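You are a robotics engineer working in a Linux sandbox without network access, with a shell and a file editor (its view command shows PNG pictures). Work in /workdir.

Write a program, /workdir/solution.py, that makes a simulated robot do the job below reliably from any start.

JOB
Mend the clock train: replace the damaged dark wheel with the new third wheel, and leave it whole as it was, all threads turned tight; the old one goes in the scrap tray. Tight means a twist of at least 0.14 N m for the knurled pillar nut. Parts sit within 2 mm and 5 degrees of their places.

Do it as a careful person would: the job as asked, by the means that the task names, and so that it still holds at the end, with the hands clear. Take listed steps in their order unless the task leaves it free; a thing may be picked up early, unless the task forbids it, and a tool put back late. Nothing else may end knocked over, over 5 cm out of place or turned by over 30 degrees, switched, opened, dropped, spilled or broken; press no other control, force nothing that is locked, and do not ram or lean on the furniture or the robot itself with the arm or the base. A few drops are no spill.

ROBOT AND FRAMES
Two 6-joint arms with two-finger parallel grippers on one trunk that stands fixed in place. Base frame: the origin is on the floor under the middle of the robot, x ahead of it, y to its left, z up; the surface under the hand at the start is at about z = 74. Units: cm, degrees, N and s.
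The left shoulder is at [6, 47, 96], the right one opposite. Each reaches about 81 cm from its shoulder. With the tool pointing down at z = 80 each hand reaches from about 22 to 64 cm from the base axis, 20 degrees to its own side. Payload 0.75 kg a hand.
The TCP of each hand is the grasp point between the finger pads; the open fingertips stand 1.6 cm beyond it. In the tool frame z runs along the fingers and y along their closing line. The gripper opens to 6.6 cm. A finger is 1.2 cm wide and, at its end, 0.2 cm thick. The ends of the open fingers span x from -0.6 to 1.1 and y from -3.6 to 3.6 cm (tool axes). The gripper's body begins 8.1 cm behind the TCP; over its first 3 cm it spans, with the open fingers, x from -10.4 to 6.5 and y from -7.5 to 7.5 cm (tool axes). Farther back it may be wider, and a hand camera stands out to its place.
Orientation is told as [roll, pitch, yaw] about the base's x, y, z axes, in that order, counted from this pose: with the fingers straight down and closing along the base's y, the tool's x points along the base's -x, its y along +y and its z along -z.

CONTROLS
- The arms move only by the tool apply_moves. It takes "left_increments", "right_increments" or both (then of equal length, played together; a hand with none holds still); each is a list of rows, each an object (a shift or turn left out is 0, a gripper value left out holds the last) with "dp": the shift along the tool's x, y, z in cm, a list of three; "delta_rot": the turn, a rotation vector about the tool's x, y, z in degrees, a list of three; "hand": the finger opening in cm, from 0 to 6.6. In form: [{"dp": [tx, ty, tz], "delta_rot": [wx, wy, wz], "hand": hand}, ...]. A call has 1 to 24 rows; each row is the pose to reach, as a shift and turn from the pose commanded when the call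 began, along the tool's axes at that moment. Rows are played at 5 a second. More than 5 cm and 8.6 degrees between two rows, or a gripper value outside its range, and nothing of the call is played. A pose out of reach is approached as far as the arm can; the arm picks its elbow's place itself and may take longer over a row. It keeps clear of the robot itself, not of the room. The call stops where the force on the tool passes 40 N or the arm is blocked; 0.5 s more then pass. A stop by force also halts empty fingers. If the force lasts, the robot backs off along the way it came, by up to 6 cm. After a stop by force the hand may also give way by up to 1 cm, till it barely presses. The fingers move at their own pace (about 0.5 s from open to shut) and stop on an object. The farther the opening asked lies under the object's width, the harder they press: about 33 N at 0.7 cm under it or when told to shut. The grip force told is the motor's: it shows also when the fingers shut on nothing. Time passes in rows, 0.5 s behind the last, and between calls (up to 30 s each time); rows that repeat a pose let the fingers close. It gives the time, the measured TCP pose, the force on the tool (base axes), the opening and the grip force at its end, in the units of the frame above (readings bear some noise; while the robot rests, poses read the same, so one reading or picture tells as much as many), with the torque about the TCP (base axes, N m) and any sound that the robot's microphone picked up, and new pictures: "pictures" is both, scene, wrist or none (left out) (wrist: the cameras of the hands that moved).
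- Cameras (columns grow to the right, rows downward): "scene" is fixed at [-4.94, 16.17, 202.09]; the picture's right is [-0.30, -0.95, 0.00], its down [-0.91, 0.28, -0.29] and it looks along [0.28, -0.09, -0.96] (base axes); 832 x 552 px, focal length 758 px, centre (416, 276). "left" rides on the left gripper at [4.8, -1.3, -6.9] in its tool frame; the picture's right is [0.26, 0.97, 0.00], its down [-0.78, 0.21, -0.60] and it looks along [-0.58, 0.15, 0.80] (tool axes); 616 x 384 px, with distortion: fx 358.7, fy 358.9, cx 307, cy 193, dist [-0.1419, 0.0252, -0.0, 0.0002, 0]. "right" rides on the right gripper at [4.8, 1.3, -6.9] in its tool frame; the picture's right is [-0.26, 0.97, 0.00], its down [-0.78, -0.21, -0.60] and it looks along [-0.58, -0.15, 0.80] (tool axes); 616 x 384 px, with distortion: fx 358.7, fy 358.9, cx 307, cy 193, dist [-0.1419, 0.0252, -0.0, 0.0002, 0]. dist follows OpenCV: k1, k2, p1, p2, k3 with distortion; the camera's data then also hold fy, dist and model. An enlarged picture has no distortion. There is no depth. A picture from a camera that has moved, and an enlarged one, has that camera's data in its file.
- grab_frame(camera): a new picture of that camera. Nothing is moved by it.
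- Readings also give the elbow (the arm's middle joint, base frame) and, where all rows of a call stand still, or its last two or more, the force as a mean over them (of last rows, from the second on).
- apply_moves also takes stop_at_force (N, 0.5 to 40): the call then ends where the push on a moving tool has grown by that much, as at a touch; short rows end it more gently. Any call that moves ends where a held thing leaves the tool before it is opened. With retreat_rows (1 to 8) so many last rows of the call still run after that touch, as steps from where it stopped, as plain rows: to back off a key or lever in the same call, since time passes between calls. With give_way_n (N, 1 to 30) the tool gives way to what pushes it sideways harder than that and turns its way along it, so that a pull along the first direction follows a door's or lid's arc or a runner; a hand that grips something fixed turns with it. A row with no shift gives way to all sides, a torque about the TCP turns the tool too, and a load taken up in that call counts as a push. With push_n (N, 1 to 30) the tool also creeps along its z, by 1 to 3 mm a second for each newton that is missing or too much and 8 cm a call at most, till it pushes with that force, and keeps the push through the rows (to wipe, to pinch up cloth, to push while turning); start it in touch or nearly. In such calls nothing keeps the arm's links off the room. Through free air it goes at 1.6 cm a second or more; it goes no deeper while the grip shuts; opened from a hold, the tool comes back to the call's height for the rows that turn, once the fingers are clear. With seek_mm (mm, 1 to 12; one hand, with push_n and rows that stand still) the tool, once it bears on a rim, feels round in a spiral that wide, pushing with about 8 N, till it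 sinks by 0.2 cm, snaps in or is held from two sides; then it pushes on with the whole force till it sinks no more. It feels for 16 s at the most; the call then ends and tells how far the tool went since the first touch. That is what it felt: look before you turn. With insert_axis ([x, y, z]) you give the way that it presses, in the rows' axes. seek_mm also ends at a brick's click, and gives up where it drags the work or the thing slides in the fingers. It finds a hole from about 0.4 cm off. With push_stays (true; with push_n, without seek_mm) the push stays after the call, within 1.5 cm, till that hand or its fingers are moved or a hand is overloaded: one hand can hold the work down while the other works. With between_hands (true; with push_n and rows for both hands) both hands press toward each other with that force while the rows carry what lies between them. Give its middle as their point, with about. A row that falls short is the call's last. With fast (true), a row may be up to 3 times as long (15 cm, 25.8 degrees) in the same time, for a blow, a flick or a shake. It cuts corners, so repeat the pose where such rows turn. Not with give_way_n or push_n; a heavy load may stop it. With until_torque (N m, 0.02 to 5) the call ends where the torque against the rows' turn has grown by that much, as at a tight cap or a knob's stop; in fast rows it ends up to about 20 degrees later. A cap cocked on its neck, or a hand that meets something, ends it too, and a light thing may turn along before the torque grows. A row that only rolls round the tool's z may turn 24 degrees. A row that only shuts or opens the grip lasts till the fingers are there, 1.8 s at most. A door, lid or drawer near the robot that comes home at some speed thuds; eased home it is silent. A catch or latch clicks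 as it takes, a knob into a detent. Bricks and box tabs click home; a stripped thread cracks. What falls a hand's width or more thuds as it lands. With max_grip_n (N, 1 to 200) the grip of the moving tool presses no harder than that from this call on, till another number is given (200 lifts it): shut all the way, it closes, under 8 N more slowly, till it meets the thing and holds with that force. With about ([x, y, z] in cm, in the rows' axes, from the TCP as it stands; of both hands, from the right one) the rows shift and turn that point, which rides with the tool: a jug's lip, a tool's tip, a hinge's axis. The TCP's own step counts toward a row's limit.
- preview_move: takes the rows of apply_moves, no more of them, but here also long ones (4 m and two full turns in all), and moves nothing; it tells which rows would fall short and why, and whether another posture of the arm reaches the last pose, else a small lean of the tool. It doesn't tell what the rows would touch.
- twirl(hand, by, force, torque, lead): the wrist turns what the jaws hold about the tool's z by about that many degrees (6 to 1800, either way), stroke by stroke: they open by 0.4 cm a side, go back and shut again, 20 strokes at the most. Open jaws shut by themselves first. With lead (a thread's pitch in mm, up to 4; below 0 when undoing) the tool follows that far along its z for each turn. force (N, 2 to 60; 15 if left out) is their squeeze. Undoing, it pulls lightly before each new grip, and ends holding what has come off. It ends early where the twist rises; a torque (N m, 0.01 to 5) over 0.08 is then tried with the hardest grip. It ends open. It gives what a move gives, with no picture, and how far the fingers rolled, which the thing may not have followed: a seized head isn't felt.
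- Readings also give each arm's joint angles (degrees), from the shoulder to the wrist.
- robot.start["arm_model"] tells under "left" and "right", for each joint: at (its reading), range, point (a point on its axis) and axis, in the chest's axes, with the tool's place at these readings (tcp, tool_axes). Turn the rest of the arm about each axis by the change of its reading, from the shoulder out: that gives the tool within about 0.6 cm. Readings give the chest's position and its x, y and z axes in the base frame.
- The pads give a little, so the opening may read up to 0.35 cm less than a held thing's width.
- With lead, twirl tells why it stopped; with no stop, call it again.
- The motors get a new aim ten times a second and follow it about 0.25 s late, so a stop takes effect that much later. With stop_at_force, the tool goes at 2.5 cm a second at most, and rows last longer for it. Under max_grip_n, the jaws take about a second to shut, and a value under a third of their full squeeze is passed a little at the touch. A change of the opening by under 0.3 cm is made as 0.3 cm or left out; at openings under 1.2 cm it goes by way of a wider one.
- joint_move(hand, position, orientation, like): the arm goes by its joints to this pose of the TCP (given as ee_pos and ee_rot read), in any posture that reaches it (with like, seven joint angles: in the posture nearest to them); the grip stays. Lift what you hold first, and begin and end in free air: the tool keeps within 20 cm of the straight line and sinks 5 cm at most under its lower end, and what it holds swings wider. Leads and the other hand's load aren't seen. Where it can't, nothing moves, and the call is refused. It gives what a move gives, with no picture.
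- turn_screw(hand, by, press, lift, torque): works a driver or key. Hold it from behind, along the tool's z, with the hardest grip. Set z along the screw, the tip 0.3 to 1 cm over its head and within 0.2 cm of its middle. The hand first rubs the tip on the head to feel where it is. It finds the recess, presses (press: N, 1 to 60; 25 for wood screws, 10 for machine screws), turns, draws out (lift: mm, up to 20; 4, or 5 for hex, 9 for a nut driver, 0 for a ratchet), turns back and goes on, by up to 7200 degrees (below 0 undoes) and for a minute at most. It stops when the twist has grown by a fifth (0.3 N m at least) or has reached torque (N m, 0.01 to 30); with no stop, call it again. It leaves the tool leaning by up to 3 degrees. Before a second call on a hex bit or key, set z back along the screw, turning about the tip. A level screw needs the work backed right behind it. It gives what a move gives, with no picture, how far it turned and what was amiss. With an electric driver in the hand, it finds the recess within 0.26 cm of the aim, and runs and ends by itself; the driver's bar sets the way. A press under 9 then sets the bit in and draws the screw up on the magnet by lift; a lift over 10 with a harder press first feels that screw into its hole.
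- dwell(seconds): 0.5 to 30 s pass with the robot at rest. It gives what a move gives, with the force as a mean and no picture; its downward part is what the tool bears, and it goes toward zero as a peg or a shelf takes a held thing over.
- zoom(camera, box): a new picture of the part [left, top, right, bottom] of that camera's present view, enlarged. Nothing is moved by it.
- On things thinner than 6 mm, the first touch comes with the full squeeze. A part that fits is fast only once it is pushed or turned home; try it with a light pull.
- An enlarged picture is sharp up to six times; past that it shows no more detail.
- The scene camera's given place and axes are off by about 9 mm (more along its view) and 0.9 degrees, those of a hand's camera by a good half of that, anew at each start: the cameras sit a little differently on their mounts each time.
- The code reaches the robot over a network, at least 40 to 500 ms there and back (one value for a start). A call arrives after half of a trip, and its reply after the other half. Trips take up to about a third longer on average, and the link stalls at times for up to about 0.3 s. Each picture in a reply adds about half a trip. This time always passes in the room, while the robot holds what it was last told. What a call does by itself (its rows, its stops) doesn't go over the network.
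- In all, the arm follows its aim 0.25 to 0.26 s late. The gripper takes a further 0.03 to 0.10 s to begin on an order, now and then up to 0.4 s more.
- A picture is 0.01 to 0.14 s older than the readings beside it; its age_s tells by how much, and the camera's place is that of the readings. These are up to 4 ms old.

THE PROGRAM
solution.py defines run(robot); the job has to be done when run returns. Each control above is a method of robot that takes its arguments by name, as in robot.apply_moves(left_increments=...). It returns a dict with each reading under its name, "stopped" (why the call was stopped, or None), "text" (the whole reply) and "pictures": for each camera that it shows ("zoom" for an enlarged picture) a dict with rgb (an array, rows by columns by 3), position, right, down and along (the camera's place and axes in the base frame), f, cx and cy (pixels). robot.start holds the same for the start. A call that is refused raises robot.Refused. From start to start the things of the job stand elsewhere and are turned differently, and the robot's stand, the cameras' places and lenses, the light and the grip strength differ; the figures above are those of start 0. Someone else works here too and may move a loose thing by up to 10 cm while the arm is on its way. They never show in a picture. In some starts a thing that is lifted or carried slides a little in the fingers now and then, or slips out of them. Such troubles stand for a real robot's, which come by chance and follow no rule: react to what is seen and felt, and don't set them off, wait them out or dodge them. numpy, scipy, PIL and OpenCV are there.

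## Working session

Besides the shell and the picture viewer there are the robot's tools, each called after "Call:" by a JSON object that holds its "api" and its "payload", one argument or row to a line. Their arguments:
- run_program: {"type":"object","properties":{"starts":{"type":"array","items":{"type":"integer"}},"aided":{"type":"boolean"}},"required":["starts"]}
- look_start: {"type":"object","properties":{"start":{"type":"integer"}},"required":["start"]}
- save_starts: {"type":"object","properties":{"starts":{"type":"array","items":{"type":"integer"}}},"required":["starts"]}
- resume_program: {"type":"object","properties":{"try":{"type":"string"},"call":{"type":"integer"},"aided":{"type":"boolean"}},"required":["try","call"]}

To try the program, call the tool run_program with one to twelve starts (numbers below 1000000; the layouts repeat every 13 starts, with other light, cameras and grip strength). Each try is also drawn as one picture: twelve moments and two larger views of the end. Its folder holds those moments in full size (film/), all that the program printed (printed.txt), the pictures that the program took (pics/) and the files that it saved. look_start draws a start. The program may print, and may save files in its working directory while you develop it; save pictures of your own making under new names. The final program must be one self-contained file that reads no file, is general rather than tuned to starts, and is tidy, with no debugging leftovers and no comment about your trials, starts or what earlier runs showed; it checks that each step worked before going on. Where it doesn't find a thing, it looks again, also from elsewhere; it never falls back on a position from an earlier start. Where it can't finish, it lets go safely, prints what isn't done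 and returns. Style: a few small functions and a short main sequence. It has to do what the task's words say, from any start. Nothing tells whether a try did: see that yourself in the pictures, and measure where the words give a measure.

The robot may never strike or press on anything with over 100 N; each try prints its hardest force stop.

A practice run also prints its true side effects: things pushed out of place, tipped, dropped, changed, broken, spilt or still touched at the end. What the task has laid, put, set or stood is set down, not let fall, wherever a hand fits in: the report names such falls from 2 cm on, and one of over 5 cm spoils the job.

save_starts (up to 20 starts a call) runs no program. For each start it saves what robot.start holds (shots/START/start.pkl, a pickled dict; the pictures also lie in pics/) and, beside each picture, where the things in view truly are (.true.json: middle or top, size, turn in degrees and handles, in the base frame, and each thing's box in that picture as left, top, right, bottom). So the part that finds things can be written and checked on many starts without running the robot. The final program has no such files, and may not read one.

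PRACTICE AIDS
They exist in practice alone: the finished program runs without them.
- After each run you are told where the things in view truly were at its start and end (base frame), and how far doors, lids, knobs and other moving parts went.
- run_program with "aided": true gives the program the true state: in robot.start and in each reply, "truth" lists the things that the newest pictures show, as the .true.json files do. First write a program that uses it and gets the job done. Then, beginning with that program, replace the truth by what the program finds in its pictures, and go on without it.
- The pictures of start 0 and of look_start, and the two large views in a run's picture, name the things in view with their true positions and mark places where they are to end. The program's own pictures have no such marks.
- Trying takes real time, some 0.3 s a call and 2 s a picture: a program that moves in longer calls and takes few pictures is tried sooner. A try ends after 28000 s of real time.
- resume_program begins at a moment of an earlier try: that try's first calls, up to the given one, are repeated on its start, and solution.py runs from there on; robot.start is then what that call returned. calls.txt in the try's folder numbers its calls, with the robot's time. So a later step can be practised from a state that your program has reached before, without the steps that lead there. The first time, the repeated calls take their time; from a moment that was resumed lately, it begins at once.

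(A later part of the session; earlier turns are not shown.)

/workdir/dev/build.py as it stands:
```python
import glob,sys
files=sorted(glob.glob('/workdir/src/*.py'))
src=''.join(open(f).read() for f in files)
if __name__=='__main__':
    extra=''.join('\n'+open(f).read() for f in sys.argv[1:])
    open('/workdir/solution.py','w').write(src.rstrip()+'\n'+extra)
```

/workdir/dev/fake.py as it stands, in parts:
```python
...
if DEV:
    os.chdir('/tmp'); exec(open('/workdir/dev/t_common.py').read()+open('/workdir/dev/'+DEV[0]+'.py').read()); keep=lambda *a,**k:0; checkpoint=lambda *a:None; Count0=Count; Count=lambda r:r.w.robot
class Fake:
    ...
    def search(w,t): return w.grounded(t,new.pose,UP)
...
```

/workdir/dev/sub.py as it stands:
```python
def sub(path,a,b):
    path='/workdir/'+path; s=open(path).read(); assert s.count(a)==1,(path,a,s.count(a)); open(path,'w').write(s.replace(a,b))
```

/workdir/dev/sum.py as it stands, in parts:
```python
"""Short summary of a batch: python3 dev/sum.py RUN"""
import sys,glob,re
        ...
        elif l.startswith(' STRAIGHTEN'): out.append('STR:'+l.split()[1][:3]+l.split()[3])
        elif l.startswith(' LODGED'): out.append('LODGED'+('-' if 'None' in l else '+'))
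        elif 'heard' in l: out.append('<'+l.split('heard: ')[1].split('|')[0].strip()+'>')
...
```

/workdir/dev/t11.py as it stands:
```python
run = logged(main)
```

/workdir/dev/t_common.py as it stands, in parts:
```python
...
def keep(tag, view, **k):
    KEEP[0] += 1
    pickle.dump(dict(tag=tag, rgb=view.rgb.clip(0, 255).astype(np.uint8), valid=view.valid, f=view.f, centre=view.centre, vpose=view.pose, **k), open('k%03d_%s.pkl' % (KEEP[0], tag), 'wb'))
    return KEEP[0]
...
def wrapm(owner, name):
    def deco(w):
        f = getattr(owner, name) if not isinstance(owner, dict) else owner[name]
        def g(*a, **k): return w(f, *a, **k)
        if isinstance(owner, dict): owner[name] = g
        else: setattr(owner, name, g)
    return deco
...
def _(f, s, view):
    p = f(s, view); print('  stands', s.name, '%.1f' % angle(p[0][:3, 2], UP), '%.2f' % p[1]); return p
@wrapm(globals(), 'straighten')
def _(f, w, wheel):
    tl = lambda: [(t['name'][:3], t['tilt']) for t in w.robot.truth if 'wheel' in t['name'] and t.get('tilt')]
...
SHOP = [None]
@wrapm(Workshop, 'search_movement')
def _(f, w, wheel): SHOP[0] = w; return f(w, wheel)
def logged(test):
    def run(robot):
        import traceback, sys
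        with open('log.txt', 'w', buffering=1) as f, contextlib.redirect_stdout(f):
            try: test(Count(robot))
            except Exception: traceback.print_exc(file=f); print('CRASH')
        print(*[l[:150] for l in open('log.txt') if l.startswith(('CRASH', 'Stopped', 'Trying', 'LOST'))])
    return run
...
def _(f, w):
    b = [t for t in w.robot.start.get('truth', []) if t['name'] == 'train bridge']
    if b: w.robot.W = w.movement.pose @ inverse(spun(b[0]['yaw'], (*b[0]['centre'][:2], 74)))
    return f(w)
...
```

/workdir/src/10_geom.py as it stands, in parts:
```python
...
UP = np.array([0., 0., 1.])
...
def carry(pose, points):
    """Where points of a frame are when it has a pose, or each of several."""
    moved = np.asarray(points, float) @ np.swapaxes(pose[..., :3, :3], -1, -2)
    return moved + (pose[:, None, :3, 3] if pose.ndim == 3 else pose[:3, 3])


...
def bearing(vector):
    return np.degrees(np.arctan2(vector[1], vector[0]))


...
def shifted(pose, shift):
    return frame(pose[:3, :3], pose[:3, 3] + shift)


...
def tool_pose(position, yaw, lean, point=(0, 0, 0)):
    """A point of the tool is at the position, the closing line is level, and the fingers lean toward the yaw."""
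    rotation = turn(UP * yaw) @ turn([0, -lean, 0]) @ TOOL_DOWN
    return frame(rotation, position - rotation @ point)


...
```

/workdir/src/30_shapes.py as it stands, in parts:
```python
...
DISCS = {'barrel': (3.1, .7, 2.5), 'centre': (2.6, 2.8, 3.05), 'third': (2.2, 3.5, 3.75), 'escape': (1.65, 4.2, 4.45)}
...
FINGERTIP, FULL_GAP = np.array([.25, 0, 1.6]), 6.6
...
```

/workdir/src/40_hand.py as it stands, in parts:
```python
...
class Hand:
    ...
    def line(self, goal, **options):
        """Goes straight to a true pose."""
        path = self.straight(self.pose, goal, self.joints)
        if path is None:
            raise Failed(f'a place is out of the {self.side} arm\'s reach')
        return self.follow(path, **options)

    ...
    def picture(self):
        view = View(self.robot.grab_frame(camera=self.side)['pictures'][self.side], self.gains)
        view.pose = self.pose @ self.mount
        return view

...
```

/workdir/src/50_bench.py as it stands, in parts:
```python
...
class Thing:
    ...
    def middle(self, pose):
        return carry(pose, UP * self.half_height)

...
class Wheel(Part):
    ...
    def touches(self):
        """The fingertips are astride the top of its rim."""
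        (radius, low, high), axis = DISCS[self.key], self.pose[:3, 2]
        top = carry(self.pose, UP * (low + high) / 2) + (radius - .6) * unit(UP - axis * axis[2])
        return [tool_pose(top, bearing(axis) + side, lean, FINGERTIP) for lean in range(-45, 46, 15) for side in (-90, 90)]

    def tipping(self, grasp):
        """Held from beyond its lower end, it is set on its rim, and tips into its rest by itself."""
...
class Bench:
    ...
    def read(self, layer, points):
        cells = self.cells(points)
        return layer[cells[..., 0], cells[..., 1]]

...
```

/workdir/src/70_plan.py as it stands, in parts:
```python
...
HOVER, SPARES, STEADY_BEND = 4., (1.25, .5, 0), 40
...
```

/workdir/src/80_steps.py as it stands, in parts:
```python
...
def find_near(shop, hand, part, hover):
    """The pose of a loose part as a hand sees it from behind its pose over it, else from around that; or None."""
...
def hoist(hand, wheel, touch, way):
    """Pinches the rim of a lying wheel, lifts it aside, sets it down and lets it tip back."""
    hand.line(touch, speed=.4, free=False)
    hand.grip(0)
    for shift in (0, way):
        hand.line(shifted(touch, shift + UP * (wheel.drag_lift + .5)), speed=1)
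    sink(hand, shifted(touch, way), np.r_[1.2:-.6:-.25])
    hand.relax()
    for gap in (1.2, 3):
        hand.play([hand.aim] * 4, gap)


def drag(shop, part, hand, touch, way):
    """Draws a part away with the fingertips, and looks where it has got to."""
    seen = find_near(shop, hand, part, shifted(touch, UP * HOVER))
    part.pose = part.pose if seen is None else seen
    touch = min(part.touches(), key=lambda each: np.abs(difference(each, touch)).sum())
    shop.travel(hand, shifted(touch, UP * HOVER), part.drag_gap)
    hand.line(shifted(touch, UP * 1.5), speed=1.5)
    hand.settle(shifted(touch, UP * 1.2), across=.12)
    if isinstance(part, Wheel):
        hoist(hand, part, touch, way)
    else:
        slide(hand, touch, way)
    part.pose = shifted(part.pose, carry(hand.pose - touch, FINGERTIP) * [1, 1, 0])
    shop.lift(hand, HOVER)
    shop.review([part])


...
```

View /tmp/a.png

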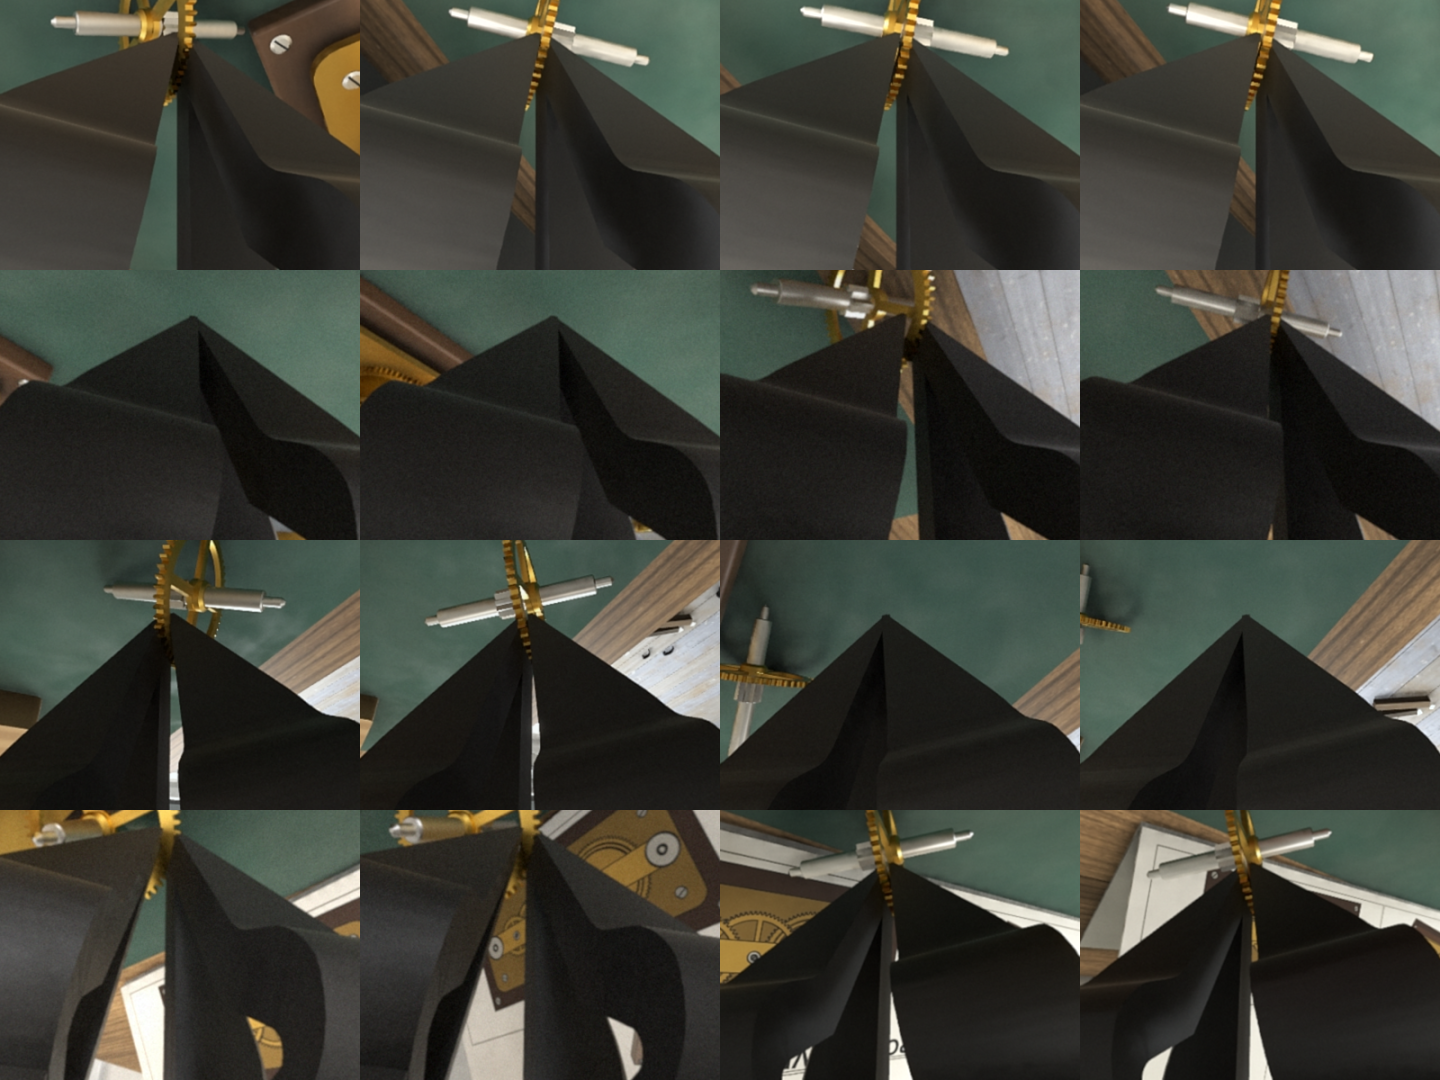

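```bash
cd /workdir; cat > /tmp/e3.py <<'E'
exec(open('/workdir/dev/sub.py').read())
sub('src/80_steps.py','''    """Pinches the rim of a lying wheel, lifts it aside, sets it down and lets it tip back."""
    hand.line(touch, speed=.4, free=False)
''','''    """Pinches the top of a lying wheel's rim, lifts it aside, sets it on the rim and lets it tip back."""
    way = way + (carry(wheel.pose, UP * DISCS[wheel.key][1]) - carry(touch, FINGERTIP)) * [2, 2, 0]
    hand.line(touch, speed=.4, free=False)
''')
sub('src/80_steps.py','''    """Draws a part away with the fingertips, and looks where it has got to."""
    seen = find_near(shop, hand, part, shifted(touch, UP * HOVER))
    part.pose = part.pose if seen is None else seen
''','''    """Draws a part away with the fingertips, if it still lies where it did, and looks where it has got to."""
    place, seen = part.middle(part.pose), find_near(shop, hand, part, shifted(touch, UP * HOVER))
    part.pose = shop.search(part) if seen is None else seen
    if np.linalg.norm(part.middle(part.pose) - place) > 2:
        return
''')
sub('src/50_bench.py','''        return [tool_pose(top, bearing(axis) + side, lean, FINGERTIP) for lean in range(-45, 46, 15) for side in (-90, 90)]
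''','''        return [tool_pose(top, bearing(axis) + side, lean, FINGERTIP)
                for lean in range(-45, 46, 15) for side in (-90, 90)]
''')
sub('dev/t_common.py','''    p = f(s, view); print('  stands', s.name,''','''    p = f(s, view)
    if s.key == 'centre' and len(view) == 1: print('  train k%d' % keep('train', view[0], seat=s.seat, fitted=[q.name for q in SHOP[0].parts if q.fitted], truth=SHOP[0].robot.truth, W=SHOP[0].robot.__dict__.get('W')))
    print('  stands', s.name,''')
sub('dev/t_common.py','''    b = [t for t in w.robot.start.get('truth', []) if''','''    SHOP[0] = w
    b = [t for t in w.robot.start.get('truth', []) if''')
sub('dev/t_common.py','''def logged(test):''','''@wrapm(globals(), 'drag')
def _(f, w, part, h, touch, way):
    b = part.middle(part.pose); print(' DRAG', part.name, h.side, b, way); f(w, part, h, touch, way); print('   dragged', part.middle(part.pose) - b)
@wrapm(globals(), 'let_go')
def _(f, w, h, part, pose, *gaps):
    f(w, h, part, pose, *gaps)
    if isinstance(part, Wheel) and pose is part.seat:
        v = h.picture(); print('  left k%d' % keep('left', v, side=h.side, pose=h.pose, mount=h.mount, gap=h.gap, name=part.name, seat=part.seat, truth=h.robot.truth), [(t['name'][:3], t['tilt']) for t in w.robot.truth if 'wheel' in t['name'] and t.get('tilt')])
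def logged(test):''')
sub('dev/sum.py','''        elif l.startswith(' LODGED')''','''        elif l.startswith(' DRAG'): out.append('DRAG:'+l.split()[1][:3])
        elif l.startswith(' LODGED')''')
E
python3 /tmp/e3.py; sed -i "s/keep=lambda \*a,\*\*k:0/keep=lambda *a,**k:0/" dev/fake.py; python3 dev/fake.py t11 5 2>&1 | tail -5 | cut -c1-250; tail -3 /tmp/log.txt | cut -c1-200; python3 dev/build.py dev/t_common.py dev/t11.py
```

```text
5 sim 599 calls 258 cpu 13 l86(-18,10,-150) r91(17,-12,156) r24(-1,-11,-0) <esc 0.50 24,-31 az14> r34(23,-14,10) -41 l31 r36 r37 r103 l108
   stay [0. 0. 0.] dt 1.0 F [0 0 0]
   stroke t 587.1 undone -0.76 J3 53 [-0.  0.  0.] [-0.   -0.    0.01] F [0 0 0] Tz 0 2.0900000000000003 0 0.00>0.00
   tighten True 0.17 T [0 0 0] axial 0.00 (0, 0) (0, 0)
```

Call:
{"api": "run_program", "payload": {
  "starts": [205,208,211,167,168,169,170,171,172,173,174,175],
  "aided": true
}}

```text
start 205: the program ran to its end; ended at 1578 s after 749 calls; force stops 0; side effects: none; picture: runs/056_start205/film.png
truly, at the start (base frame, cm): spring barrel middle [54.2, -7.3, 78.9], turned -135.0 degrees; centre wheel middle [51.6, -9.9, 78.9], turned -135.0 degrees; third wheel middle [51.5, 0.7, 75.8], turned 143.0 degrees; escape wheel middle [47.3, -14.2, 78.9], turned -135.0 degrees; train bridge middle [51.3, -10.3, 81.8], turned -135.0 degrees; knurled pillar nut middle [57.4, -4.1, 82.7], turned -135.0 degrees; knurled pillar nut middle [45.1, -16.4, 82.7], turned -135.0 degrees; damaged dark wheel middle [49.3, -12.2, 78.9], turned -135.0 degrees; scrap top [34.6, -22.6, 74.4], turned -135.0 degrees; scrap tray middle [34.6, -22.6, 75.2], turned -135.0 degrees; wheel block middle [62.9, 4.9, 75.0], turned -135.0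 degrees; leaflet middle [70.8, -20.6, 87.3], turned -127.0 degrees
truly, at the end (base frame, cm): spring barrel middle [54.2, -7.3, 78.9], turned -135.0 degrees; centre wheel middle [51.6, -9.9, 78.9], turned -135.0 degrees; third wheel middle [49.3, -12.2, 78.9], turned 95.0 degrees; escape wheel middle [47.3, -14.2, 78.9], turned 121.0 degrees; train bridge middle [51.2, -10.3, 81.8], turned -135.0 degrees; knurled pillar nut middle [57.4, -4.1, 82.7], turned -110.0 degrees; knurled pillar nut middle [45.1, -16.4, 82.7], turned -179.0 degrees; damaged dark wheel middle [34.9, -22.6, 76.1], turned -90.0 degrees; scrap top [34.7, -22.6, 74.4], turned -135.0 degrees; scrap tray middle [34.7, -22.6, 75.2], turned -135.0 degrees; leaflet middle [70.8, -20.6, 87.3], turned -127.0 degrees
Trying again: the escape wheel slipped out of the fingers.
 Trying again: the escape wheel slipped out of the fingers.
 Trying again: the first pillar nut slipped out of the fingers.

start 208: the program ran to its end; ended at 834 s after 421 calls; force stops 0; side effects: none; picture: runs/056_start208/film.png
truly, at the start (base frame, cm): spring barrel middle [38.5, 8.2, 78.9], turned -90.0 degrees; centre wheel middle [38.5, 4.5, 78.9], turned -90.0 degrees; third wheel middle [30.8, 17.0, 75.7], turned 88.0 degrees; escape wheel middle [38.5, -1.6, 78.9], turned -90.0 degrees; train bridge middle [38.5, 4.0, 81.8], turned -90.0 degrees; knurled pillar nut middle [38.5, 12.7, 82.7], turned -90.0 degrees; knurled pillar nut middle [38.5, -4.7, 82.7], turned -90.0 degrees; damaged dark wheel middle [38.5, 1.3, 78.9], turned -90.0 degrees; scrap top [35.5, -16.5, 74.4], turned -90.0 degrees; scrap tray middle [35.5, -16.5, 75.2], turned -90.0 degrees; wheel block middle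 [36.0, 23.0, 75.0], turned -90.0 degrees; leaflet middle [60.8, 6.8, 87.3], turned -101.0 degrees; long clock hand middle [25.8, 49.0, 76.0], turned -90.0 degrees; glazed clock bezel middle [42.0, 54.5, 74.7], turned -90.0 degrees
truly, at the end (base frame, cm): spring barrel middle [38.5, 8.2, 78.9], turned -90.0 degrees; centre wheel middle [38.5, 4.5, 78.9], turned -90.0 degrees; third wheel middle [38.5, 1.2, 78.9], turned -32.0 degrees; escape wheel middle [38.5, -1.6, 78.9], turned 91.0 degrees; train bridge middle [38.5, 4.0, 81.8], turned -90.0 degrees; knurled pillar nut middle [38.5, 12.7, 82.7], turned 33.0 degrees; knurled pillar nut middle [38.5, -4.7, 82.7], turned -22.0 degrees; damaged dark wheel middle [35.7, -16.2, 76.1], turned 170.0 degrees; scrap top [35.5, -16.5, 74.4], turned -90.0 degrees; glazed clock bezel middle [42.0, 54.5, 74.7], turned -90.0 degrees; wheel block middle [36.0, 23.0, 75.0], turned -90.0 degrees

start 211: the program ran to its end; ended at 1156 s after 546 calls; force stops 0; side effects: none; picture: runs/056_start211/film.png
truly, at the start (base frame, cm): spring barrel middle [54.2, -7.3, 78.9], turned -135.0 degrees; centre wheel middle [51.6, -9.9, 78.9], turned -135.0 degrees; third wheel middle [49.4, 7.2, 75.7], turned -51.0 degrees; escape wheel middle [47.3, -14.2, 78.9], turned -135.0 degrees; train bridge middle [51.3, -10.3, 81.8], turned -135.0 degrees; knurled pillar nut middle [57.4, -4.1, 82.7], turned -135.0 degrees; knurled pillar nut middle [45.1, -16.4, 82.7], turned -135.0 degrees; damaged dark wheel middle [49.3, -12.2, 78.9], turned -135.0 degrees; scrap top [34.6, -22.6, 74.4], turned -135.0 degrees; scrap tray middle [34.6, -22.6, 75.2], turned -135.0 degrees; leaflet middle [69.8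, -27.8, 87.3], turned -116.0 degrees
truly, at the end (base frame, cm): spring barrel middle [54.2, -7.3, 78.9], turned -135.0 degrees; centre wheel middle [51.6, -9.9, 78.9], turned -135.0 degrees; third wheel middle [49.3, -12.2, 78.9], turned -103.0 degrees; escape wheel middle [47.3, -14.2, 78.9], turned -145.0 degrees; train bridge middle [51.2, -10.3, 81.8], turned -135.0 degrees; knurled pillar nut middle [57.4, -4.1, 82.7], turned -143.0 degrees; knurled pillar nut middle [45.1, -16.4, 82.7], turned -154.0 degrees; damaged dark wheel middle [34.5, -22.5, 76.2], turned -86.0 degrees; scrap top [34.6, -22.6, 74.4], turned -135.0 degrees; leaflet middle [69.8, -27.8, 87.3], turned -116.0 degrees; scrap tray middle [34.6, -22.6, 75.2], turned -135.0 degrees
Trying again: the new wheel slipped out of the fingers.

start 167: the program ran to its end; ended at 748 s after 406 calls; force stops 0; side effects: none; picture: runs/056_start167/film.png
truly, at the start (base frame, cm): spring barrel middle [38.5, 8.2, 78.9], turned -90.0 degrees; centre wheel middle [38.5, 4.5, 78.9], turned -90.0 degrees; third wheel middle [43.9, 7.3, 76.9], turned 176.0 degrees; escape wheel middle [38.5, -1.6, 78.9], turned -90.0 degrees; train bridge middle [38.5, 4.0, 81.8], turned -90.0 degrees; knurled pillar nut middle [38.5, 12.7, 82.7], turned -90.0 degrees; knurled pillar nut middle [38.5, -4.7, 82.7], turned -90.0 degrees; damaged dark wheel middle [38.5, 1.2, 78.9], turned -90.0 degrees; scrap top [35.5, -16.5, 74.4], turned -90.0 degrees; wheel block middle [36.0, 23.0, 75.0], turned -90.0 degrees; leaflet middle [62.0, 15.7, 87.3], turned -85.0 degrees; scrap tray middle [35.5, -16.5, 75.2], turned -90.0 degrees; sweep hand middle [25.5, 43.5, 76.1], turned -90.0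 degrees
truly, at the end (base frame, cm): spring barrel middle [38.5, 8.2, 78.9], turned -90.0 degrees; centre wheel middle [38.5, 4.5, 78.9], turned -90.0 degrees; third wheel middle [38.5, 1.2, 78.9], turned -46.0 degrees; escape wheel middle [38.5, -1.6, 78.9], turned -56.0 degrees; train bridge middle [38.5, 4.0, 81.8], turned -90.0 degrees; knurled pillar nut middle [38.5, 12.7, 82.7], turned -15.0 degrees; knurled pillar nut middle [38.5, -4.7, 82.7], turned -170.0 degrees; damaged dark wheel middle [35.4, -16.5, 76.1], turned -116.0 degrees; scrap top [35.5, -16.5, 74.4], turned -90.0 degrees; glazed clock bezel middle [42.0, 54.5, 74.7], turned -90.0 degrees; long clock hand middle [25.9, 49.0, 76.0], turned -90.0 degrees; sweep hand middle [25.5, 43.5, 76.1], turned -90.0 degrees; short clock hand middle [25.0, 54.5, 76.0], turned -90.0 degrees; hands board middle [25.7, 53.0, 75.0], turned -90.0 degrees; wheel block middle [36.0, 23.0, 75.0], turned -90.0 degrees; wooden clock case middle [42.9, 73.5, 75.1], turned -90.0 degrees

start 168: the program ran to its end; ended at 903 s after 475 calls; force stops 0; side effects: none; picture: runs/056_start168/film.png
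truly, at the start (base frame, cm): spring barrel middle [38.5, 8.2, 78.9], turned -90.0 degrees; centre wheel middle [38.5, 4.5, 78.9], turned -90.0 degrees; third wheel middle [48.9, 17.0, 75.7], turned 48.0 degrees; escape wheel middle [38.5, -1.6, 78.9], turned -90.0 degrees; train bridge middle [38.5, 4.0, 81.8], turned -90.0 degrees; knurled pillar nut middle [38.5, 12.7, 82.7], turned -90.0 degrees; knurled pillar nut middle [38.5, -4.7, 82.7], turned -90.0 degrees; damaged dark wheel middle [38.5, 1.2, 78.9], turned -90.0 degrees; scrap top [35.5, -16.5, 74.4], turned -90.0 degrees; scrap tray middle [35.5, -16.5, 75.2], turned -90.0 degrees; wheel block middle [36.0, 23.0, 75.0], turned -90.0 degrees; leaflet middle [65.9, 5.2, 87.3], turned -97.0 degrees; sweep hand middle [25.5, 43.5, 76.1], turned -90.0 degrees
truly, at the end (base frame, cm): spring barrel middle [38.5, 8.2, 78.9], turned -90.0 degrees; centre wheel middle [38.5, 4.5, 78.9], turned -90.0 degrees; third wheel middle [38.5, 1.2, 78.9], turned -167.0 degrees; escape wheel middle [38.5, -1.6, 78.9], turned 104.0 degrees; train bridge middle [38.5, 4.0, 81.8], turned -90.0 degrees; knurled pillar nut middle [38.5, 12.7, 82.7], turned -26.0 degrees; knurled pillar nut middle [38.5, -4.7, 82.7], turned -15.0 degrees; damaged dark wheel middle [35.4, -16.5, 76.1], turned -116.0 degrees; scrap top [35.5, -16.5, 74.4], turned -90.0 degrees; glazed clock bezel middle [42.0, 54.5, 74.7], turned -90.0 degrees; long clock hand middle [25.9, 49.0, 76.0], turned -90.0 degrees; sweep hand middle [25.5, 43.5, 76.1], turned -90.0 degrees; hour stud middle [27.9, 59.8, 76.1], turned -90.0 degrees; short clock hand middle [25.0, 54.5, 76.0], turned -90.0 degrees; hands board middle [25.7, 53.0, 75.0], turned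 -90.0 degrees; hour stud middle [23.5, 59.8, 76.1], turned -90.0 degrees

start 169: the program ran to its end; ended at 1058 s after 688 calls; force stops 0; side effects: none; picture: runs/056_start169/film.png
truly, at the start (base frame, cm): spring barrel middle [38.5, 8.2, 78.9], turned -90.0 degrees; centre wheel middle [38.5, 4.5, 78.9], turned -90.0 degrees; third wheel middle [30.8, 16.9, 75.7], turned 88.0 degrees; escape wheel middle [38.5, -1.6, 78.9], turned -90.0 degrees; train bridge middle [38.5, 4.0, 81.8], turned -90.0 degrees; knurled pillar nut middle [38.5, 12.7, 82.7], turned -90.0 degrees; knurled pillar nut middle [38.5, -4.7, 82.7], turned -90.0 degrees; damaged dark wheel middle [38.5, 1.2, 78.9], turned -90.0 degrees; scrap top [35.5, -16.5, 74.4], turned -90.0 degrees; wheel block middle [36.0, 23.0, 75.0], turned -90.0 degrees; scrap tray middle [35.5, -16.5, 75.2], turned -90.0 degrees; leaflet middle [60.8, 6.8, 87.3], turned -101.0 degrees; sweep hand middle [25.5, 43.5, 76.1], turned -90.0 degrees
truly, at the end (base frame, cm): spring barrel middle [38.5, 8.2, 78.9], turned -90.0 degrees; centre wheel middle [38.5, 4.5, 78.9], turned -89.0 degrees; third wheel middle [38.5, 1.3, 78.9], turned -39.0 degrees; escape wheel middle [38.5, -1.6, 78.9], turned 132.0 degrees; train bridge middle [24.9, 2.5, 74.2], turned -91.0 degrees; knurled pillar nut middle [25.6, 27.4, 74.7], turned 29.0 degrees; knurled pillar nut middle [25.7, -13.0, 74.7], turned -75.0 degrees; damaged dark wheel middle [35.5, -16.2, 76.1], turned 170.0 degrees; scrap top [35.5, -16.5, 74.4], turned -90.0 degrees; glazed clock bezel middle [42.0, 54.5, 74.7], turned -90.0 degrees; long clock hand middle [25.9, 49.0, 76.0], turned -90.0 degrees; hour stud middle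 [27.9, 59.8, 76.1], turned -90.0 degrees; sweep hand middle [25.5, 43.5, 76.1], turned -90.0 degrees; short clock hand middle [25.0, 54.5, 76.0], turned -90.0 degrees; hands board middle [25.7, 53.0, 75.0], turned -90.0 degrees; hour stud middle [23.5, 59.8, 76.1], turned -90.0 degrees
Trying again: the train bridge slipped out of the fingers.
 Trying again: the train bridge could not be picked up.
 Trying again: the train bridge could not be picked up.
 Stopped: the train bridge could not be picked up. Not done: fit the train bridge, fit the second pillar nut, fit the first pillar nut.

start 170: the program ran to its end; ended at 755 s after 380 calls; force stops 0; side effects: none; picture: runs/056_start170/film.png
truly, at the start (base frame, cm): spring barrel middle [38.5, 8.2, 78.9], turned -90.0 degrees; centre wheel middle [38.5, 4.5, 78.9], turned -90.0 degrees; third wheel middle [46.3, -2.5, 75.8], turned 167.0 degrees; escape wheel middle [38.5, -1.6, 78.9], turned -90.0 degrees; train bridge middle [38.5, 4.0, 81.8], turned -90.0 degrees; knurled pillar nut middle [38.5, 12.7, 82.7], turned -90.0 degrees; knurled pillar nut middle [38.5, -4.7, 82.7], turned -90.0 degrees; damaged dark wheel middle [38.5, 1.2, 78.9], turned -90.0 degrees; scrap top [35.5, -16.5, 74.4], turned -90.0 degrees; wheel block middle [36.0, 23.0, 75.0], turned -90.0 degrees; scrap tray middle [35.5, -16.5, 75.2], turned -90.0 degrees; sweep hand middle [25.5, 43.5, 76.1], turned -90.0 degrees; leaflet middle [68.1, 7.6, 87.3], turned -86.0 degrees; long clock hand middle [25.9, 49.0, 76.0], turned -90.0 degrees
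truly, at the end (base frame, cm): spring barrel middle [38.5, 8.2, 78.9], turned -90.0 degrees; centre wheel middle [38.5, 4.5, 78.9], turned -90.0 degrees; third wheel middle [38.5, 1.3, 78.9], turned -92.0 degrees; escape wheel middle [38.5, -1.6, 78.9], turned -70.0 degrees; train bridge middle [38.5, 4.0, 81.8], turned -90.0 degrees; knurled pillar nut middle [38.5, 12.7, 82.7], turned -27.0 degrees; knurled pillar nut middle [38.5, -4.7, 82.7], turned -24.0 degrees; damaged dark wheel middle [35.4, -16.3, 76.1], turned -131.0 degrees; scrap top [35.5, -16.5, 74.4], turned -90.0 degrees; glazed clock bezel middle [42.0, 54.5, 74.7], turned -90.0 degrees; long clock hand middle [25.9, 49.0, 76.0], turned -90.0 degrees; sweep hand middle [25.5, 43.5, 76.1], turned -90.0 degrees; hands board middle [25.7, 53.0, 75.0], turned -90.0 degrees; wheel block middle [36.0, 23.0, 75.0], turned -90.0 degrees; leaflet middle [66.4, 73.5, 87.3], turned -90.0 degrees

start 171: the program ran to its end; ended at 1030 s after 525 calls; force stops 0; side effects: none; picture: runs/056_start171/film.png
truly, at the start (base frame, cm): spring barrel middle [54.2, -7.3, 78.9], turned -135.0 degrees; centre wheel middle [51.6, -9.9, 78.9], turned -135.0 degrees; third wheel middle [50.6, 18.2, 75.7], turned 56.0 degrees; escape wheel middle [47.3, -14.2, 78.9], turned -135.0 degrees; train bridge middle [51.3, -10.3, 81.8], turned -135.0 degrees; knurled pillar nut middle [57.4, -4.1, 82.7], turned -135.0 degrees; knurled pillar nut middle [45.1, -16.4, 82.7], turned -135.0 degrees; damaged dark wheel middle [49.3, -12.2, 78.9], turned -135.0 degrees; scrap top [34.6, -22.6, 74.4], turned -135.0 degrees; wheel block middle [55.6, 10.5, 75.0], turned -129.0 degrees; scrap tray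 middle [34.6, -22.6, 75.2], turned -135.0 degrees
truly, at the end (base frame, cm): spring barrel middle [54.2, -7.3, 78.9], turned -135.0 degrees; centre wheel middle [51.6, -9.9, 78.9], turned -135.0 degrees; third wheel middle [49.3, -12.2, 78.9], turned -21.0 degrees; escape wheel middle [47.3, -14.2, 78.9], turned 153.0 degrees; train bridge middle [51.3, -10.3, 81.8], turned -135.0 degrees; knurled pillar nut middle [57.4, -4.1, 82.7], turned -99.0 degrees; knurled pillar nut middle [45.1, -16.4, 82.7], turned -95.0 degrees; damaged dark wheel middle [34.9, -22.5, 76.1], turned -90.0 degrees; scrap top [34.6, -22.6, 74.4], turned -135.0 degrees; scrap tray middle [34.6, -22.6, 75.2], turned -135.0 degrees

start 172: the program ran to its end; ended at 910 s after 493 calls; force stops 0; side effects: none; picture: runs/056_start172/film.png
truly, at the start (base frame, cm): spring barrel middle [54.2, -7.3, 78.9], turned -135.0 degrees; centre wheel middle [51.6, -9.9, 78.9], turned -135.0 degrees; third wheel middle [49.4, 7.2, 75.7], turned -51.0 degrees; escape wheel middle [47.3, -14.2, 78.9], turned -135.0 degrees; train bridge middle [51.3, -10.3, 81.8], turned -135.0 degrees; knurled pillar nut middle [57.4, -4.1, 82.7], turned -135.0 degrees; knurled pillar nut middle [45.1, -16.4, 82.7], turned -135.0 degrees; damaged dark wheel middle [49.3, -12.2, 78.9], turned -135.0 degrees; scrap top [34.6, -22.6, 74.4], turned -135.0 degrees; scrap tray middle [34.6, -22.6, 75.2], turned -135.0 degrees; leaflet middle [69.8, -27.8, 87.3], turned -116.0 degrees
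truly, at the end (base frame, cm): spring barrel middle [54.2, -7.3, 78.9], turned -135.0 degrees; centre wheel middle [51.6, -9.9, 78.9], turned -135.0 degrees; third wheel middle [49.3, -12.2, 78.9], turned 0.0 degrees; escape wheel middle [47.3, -14.2, 78.9], turned 157.0 degrees; train bridge middle [51.3, -10.2, 81.8], turned -135.0 degrees; knurled pillar nut middle [57.4, -4.1, 82.7], turned -111.0 degrees; knurled pillar nut middle [45.1, -16.4, 82.7], turned -87.0 degrees; damaged dark wheel middle [34.8, -22.5, 76.1], turned -89.0 degrees; scrap top [34.6, -22.6, 74.4], turned -135.0 degrees; leaflet middle [69.8, -27.8, 87.3], turned -116.0 degrees; scrap tray middle [34.6, -22.6, 75.2], turned -135.0 degrees

start 173: the program ran to its end; ended at 766 s after 403 calls; force stops 0; side effects: none; picture: runs/056_start173/film.png
truly, at the start (base frame, cm): spring barrel middle [38.5, 8.2, 78.9], turned -90.0 degrees; centre wheel middle [38.5, 4.5, 78.9], turned -90.0 degrees; third wheel middle [28.4, 9.8, 75.7], turned 100.0 degrees; escape wheel middle [38.5, -1.6, 78.9], turned -90.0 degrees; train bridge middle [38.5, 4.0, 81.8], turned -90.0 degrees; knurled pillar nut middle [38.5, 12.7, 82.7], turned -90.0 degrees; knurled pillar nut middle [38.5, -4.7, 82.7], turned -90.0 degrees; damaged dark wheel middle [38.5, 1.3, 78.9], turned -90.0 degrees; scrap top [42.8, -13.3, 74.4], turned -91.0 degrees; scrap tray middle [42.8, -13.3, 75.2], turned -91.0 degrees; wheel block middle [36.0, 23.0, 75.0], turned -90.0 degrees; sweep hand middle [25.5, 43.5, 76.1], turned -90.0 degrees; leaflet middle [66.9, 10.4, 87.3], turned -97.0 degrees
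truly, at the end (base frame, cm): spring barrel middle [38.5, 8.2, 78.9], turned -90.0 degrees; centre wheel middle [38.5, 4.5, 78.9], turned -90.0 degrees; third wheel middle [38.5, 1.3, 78.9], turned 33.0 degrees; escape wheel middle [38.5, -1.6, 78.9], turned -16.0 degrees; train bridge middle [38.5, 4.0, 81.8], turned -90.0 degrees; knurled pillar nut middle [38.5, 12.7, 82.7], turned 128.0 degrees; knurled pillar nut middle [38.5, -4.7, 82.7], turned -47.0 degrees; damaged dark wheel middle [42.9, -13.0, 76.1], turned 155.0 degrees; scrap top [42.8, -13.3, 74.4], turned -91.0 degrees; glazed clock bezel middle [42.0, 54.5, 74.7], turned -90.0 degrees; hour stud middle [27.9, 59.8, 76.1], turned -90.0 degrees; long clock hand middle [25.8, 49.0, 76.0], turned -90.0 degrees; sweep hand middle [25.5, 43.5, 76.1], turned -90.0 degrees; short clock hand middle [24.9, 54.5, 76.0], turned -90.0 degrees; hands board middle [25.7, 53.0, 75.0], turned -90.0 degrees; hour stud middle [23.5, 59.8, 76.1], turned -90.0 degrees

start 174: the program ran to its end; ended at 823 s after 436 calls; force stops 0; side effects: none; picture: runs/056_start174/film.png
truly, at the start (base frame, cm): spring barrel middle [38.5, -1.8, 78.9], turned -90.0 degrees; centre wheel middle [38.5, -5.5, 78.9], turned -90.0 degrees; third wheel middle [33.7, 23.4, 75.7], turned 78.0 degrees; escape wheel middle [38.5, -11.6, 78.9], turned -90.0 degrees; train bridge middle [38.5, -6.0, 81.8], turned -90.0 degrees; knurled pillar nut middle [38.5, 2.7, 82.7], turned -90.0 degrees; knurled pillar nut middle [38.5, -14.7, 82.7], turned -90.0 degrees; damaged dark wheel middle [38.5, -8.7, 78.9], turned -90.0 degrees; scrap top [35.5, -26.5, 74.4], turned -90.0 degrees; wheel block middle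 [36.0, 13.0, 75.0], turned -90.0 degrees; scrap tray middle [35.5, -26.5, 75.2], turned -90.0 degrees; sweep hand middle [25.5, 33.5, 76.1], turned -90.0 degrees; long clock hand middle [25.8, 39.0, 76.0], turned -90.0 degrees; leaflet middle [65.5, -8.2, 87.3], turned -99.0 degrees; hands board middle [25.7, 43.0, 75.0], turned -90.0 degrees; short clock hand middle [24.9, 44.5, 76.0], turned -90.0 degrees
truly, at the end (base frame, cm): spring barrel middle [38.5, -1.8, 78.9], turned -90.0 degrees; centre wheel middle [38.5, -5.5, 78.9], turned -90.0 degrees; third wheel middle [38.5, -8.8, 78.9], turned 10.0 degrees; escape wheel middle [38.5, -11.6, 78.9], turned -115.0 degrees; train bridge middle [38.5, -6.0, 81.8], turned -90.0 degrees; knurled pillar nut middle [38.5, 2.7, 82.7], turned -44.0 degrees; knurled pillar nut middle [38.5, -14.7, 82.7], turned -25.0 degrees; damaged dark wheel middle [35.5, -26.2, 76.2], turned -163.0 degrees; scrap top [35.5, -26.5, 74.4], turned -90.0 degrees; glazed clock bezel middle [42.0, 44.5, 74.7], turned -90.0 degrees; hour stud middle [27.9, 49.8, 76.1], turned -90.0 degrees; leaflet middle [66.3, 63.5, 87.3], turned -90.0 degrees; wooden clock case middle [42.8, 63.5, 75.1], turned -90.0 degrees; short clock hand middle [24.9, 44.5, 76.0], turned -90.0 degrees; hour stud middle [23.5, 49.8, 76.1], turned -90.0 degrees; long clock hand middle [25.8, 39.0, 76.0], turned -90.0 degrees

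start 175: the program ran to its end; ended at 806 s after 372 calls; force stops 0; side effects: none; picture: runs/056_start175/film.png
truly, at the start (base frame, cm): spring barrel middle [38.5, 8.2, 78.9], turned -90.0 degrees; centre wheel middle [38.5, 4.5, 78.9], turned -90.0 degrees; third wheel middle [47.5, 6.8, 75.7], turned -34.0 degrees; escape wheel middle [38.5, -1.6, 78.9], turned -90.0 degrees; train bridge middle [38.5, 4.0, 81.8], turned -90.0 degrees; knurled pillar nut middle [38.5, 12.7, 82.7], turned -90.0 degrees; knurled pillar nut middle [38.5, -4.7, 82.7], turned -90.0 degrees; damaged dark wheel middle [38.5, 1.2, 78.9], turned -90.0 degrees; scrap top [35.5, -16.5, 74.4], turned -90.0 degrees; wheel block middle [36.0, 23.0, 75.0], turned -90.0 degrees; scrap tray middle [35.5, -16.5, 75.2], turned -90.0 degrees; leaflet middle [67.4, 8.0, 87.3], turned -86.0 degrees; sweep hand middle [25.5, 43.5, 76.1], turned -90.0 degrees; long clock hand middle [25.9, 49.0, 76.0], turned -90.0 degrees; glazed clock bezel middle [42.0, 54.5, 74.7], turned -90.0 degrees; hands board middle [25.7, 53.0, 75.0], turned -90.0 degrees
truly, at the end (base frame, cm): spring barrel middle [38.5, 8.2, 78.9], turned -90.0 degrees; centre wheel middle [38.5, 4.5, 78.9], turned -90.0 degrees; third wheel middle [38.5, 1.2, 78.9], turned 31.0 degrees; escape wheel middle [38.5, -1.6, 78.9], turned -71.0 degrees; train bridge middle [38.5, 4.0, 81.8], turned -90.0 degrees; knurled pillar nut middle [38.5, 12.7, 82.7], turned -42.0 degrees; knurled pillar nut middle [38.5, -4.7, 82.7], turned -30.0 degrees; damaged dark wheel middle [35.4, -16.4, 76.1], turned -131.0 degrees; scrap top [35.5, -16.5, 74.4], turned -90.0 degrees; glazed clock bezel middle [42.0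, 54.5, 74.7], turned -90.0 degrees; long clock hand middle [25.9, 49.0, 76.0], turned -90.0 degrees; sweep hand middle [25.5, 43.5, 76.1], turned -90.0 degrees; hands board middle [25.7, 53.0, 75.0], turned -90.0 degrees; wheel block middle [36.0, 23.0, 75.0], turned -90.0 degrees; leaflet middle [66.4, 73.5, 87.3], turned -90.0 degrees
```

```bash
cd /workdir; python3 dev/sum.py 56 | cut -c1-900
```

```text
056_start167 o! o! 
  [take first 25 08:31] off s! s! s! [take second 126] off [take train 233] [take escape 262] s! [scra damaged 301] 
  [fit new 342 08:38] o! o! o! s! g! p0.76 g! p0.07 [fit escape 408] s! g! p0.17 [fit train 449] p0.11 [fit second 493] seek[-0.01 -0.01 0.54] dt 18.4 held T [fit first 622] s! seek[0.05 0.01 0.39] dt 12.4 held T
056_start168 
  [take first 26 08:31] off s! s! s! [take second 128] off s! s! s! [take train 232] [take escape 263] [scra damaged 306] 
  [fit new 350 08:38] s! o! s! o! o! s! o! o! DRAG:new g! p0.22 [fit escape 483] s! g! p0.67 g! p0.03 [fit train 581] p0.01 [fit second 624] s! s! seek[-0.1 -0.03 0.57] dt 18.7 held T [fit first 766] s! s! seek[-0.01 -0. 0.45] dt 18.5 held T
056_start169 
  [take first 24 08:32] off s! s! s! [take second 122] off s! s! s! [take train 225] [take escape 256] s! s! s! [scra damaged 298] s! s! s! 
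  [fit new 340 08:38] g! p0.85 g! p-0.02 [fit escape 414] s! g! g! p0.11 [fit train 486] o! DRAG:tra s! o! s! o! o! DRAG:tra <thud> **Trying again: the train bridge slipped out of the fingers.** o! o! o! o! o! o! o! o! o! o! o! o! o! o! o! o! o! o! o! o! o! **Trying again: the train bridge could not be picked up.** o! o! o! o! o! o! o! o! o! o! o! o! o! o! o! o! o! o! o! o! o! **Trying again: the train bridge could not be picked up.** o! o! o! o! o! o! o! o! o! o! o! o! o! o! o! o! o! o! o! o! o! **Stopped: the train bridge could not be picked up. Not done: fit the train bridge, fit the second pillar nut, f**
056_start170 
  [take first 27 08:32] off [take second 125] off [take train 228] [take escape 261] s! s! s! s! [scra damaged 306] 
  [fit new 350 08:39] g! p0.21 [fit escape 390] s! s! s! s! p0.02 [fit train 440] p-0.09 [fit second 487] seek[-0.03 -0.01 0.54] dt 18.6 held T [fit first 617] seek[-0.06 -0.01 0.43] dt 18.5 held T
056_start171 
  [take first 27 08:32] s! off [take second 228] off [take train 323] o! [take escape 350] s! s! s! [scra damaged 392] g! 
  [fit new 438 08:40] s! g! p0.17 [fit escape 523] s! s! g! p0.64 g! p0.03 [fit train 582] p-0.01 [fit second 626] s! seek[ 0.11 -0.06 0.3 ] dt 18.7 held T! T [fit first 774] s! seek[ 0.09 -0.05 0.36] dt 15.1 held T! T
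056_start172 
  [take first 25 08:32] s! off [take second 224] off [take train 321] [take escape 348] s! s! s! [scra damaged 384] 
  [fit new 426 08:41] s! s! g! p0.15 [fit escape 468] s! s! p0.04 [fit train 507] p0.70 p0.05 [fit second 562] seek[-0.02 0.04 0.61] dt 10.6 held T [fit first 678] seek[ 0.03 -0. 0.43] dt 18.7 held T
056_start173 s! 
  [take first 30 08:32] off [take second 126] off [take train 233] [take escape 263] s! s! s! [scra damaged 312] s! s! s! 
  [fit new 361 08:39] s! g! p0.65 g! p0.44 g! p0.05 [fit escape 419] s! s! g! p0.09 [fit train 460] p0.06 [fit second 502] seek[-0.11 -0.04 0.56] dt 9.0 held T [fit first 627] seek[-0.1 -0.01 0.52] dt 18.3 held T
056_start174 
  [take first 26 08:31] off [take second 132] off s! [take train 233] [take escape 258] s! s! s! [scra damaged 300] 
  [fit new 344 08:38] s! s! g! p0.22 [fit escape 384] s! s! s! g! p0.03 [fit train 429] DRAG:tra p0.05 [fit second 535] seek[-0.01 0.02 0.33] dt 18.6 held T [fit first 668] seek[0.09 0.01 0.36] dt 18.5 held T! T
056_start175 
  [take first 29 08:32] off [take second 136] off [take train 249] [take escape 283] s! s! s! [scra damaged 329] 
  [fit new 375 08:39] g! p0.20 [fit escape 424] s! s! s! g! p-0.03 [fit train 475] p0.09 [fit second 520] seek[-0.04 -0.01 0.48] dt 18.9 held T [fit first 661] seek[-0. -0.05 0.28] dt 19.0 held T
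056_start205 
  [take first 30 08:32] s! held off g! [take second 383] off s! s! [take train 493] [take escape 524] s! s! s! [scra damaged 572] 
  [fit new 623 08:44] g! p0.18 [fit escape 746] DRAG:esc **Trying again: the escape wheel slipped out of the fingers.** s! s! **Trying again: the escape wheel slipped out of the fingers.** s! o! s! o! s! s! s! s! g! p-0.01 [fit train 989] p0.20 [fit second 1042] s! s! seek[-0.02 0.01 0.58] dt 7.9 held T [fit first 1174] **Trying again: the first pillar nut slipped out of the fingers.** s! seek[-0.01 -0.04 0.33] dt 19.5 held T
056_start208 
  [take first 27 08:31] off s! s! s! [take second 128] off [take train 233] [take escape 264] s! s! s! s! [scra damaged 307] s! s! s! o! 
  [fit new 352 08:39] g! p0.67 g! p0.11 [fit escape 431] s! s! g! s! g! p0.05 [fit train 515] p0.07 [fit second 564] seek[-0.03 -0.06 0.48] dt 11.2 held T [fit first 694] s! s! seek[-0.01 -0. 0.45] dt 18.7 held T
056_start211 
  [take first 29 08:32] s! off [take second 224] off [take train 330] [take escape 362] s! s! s! [scra damaged 408] 
  [fit new 458 08:42] o! s! s! **Trying again: the new wheel slipped out of the fingers.** g! p0.15 [fit escape 669] s! s! g! p-0.00 [fit train 719] p0.08 [fit second 773] s! seek[-0.04 -0.04 0.63] dt 9.9 held T [fit first 908] seek[-0.02 0.02 0.54] dt 19.0 held T
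```

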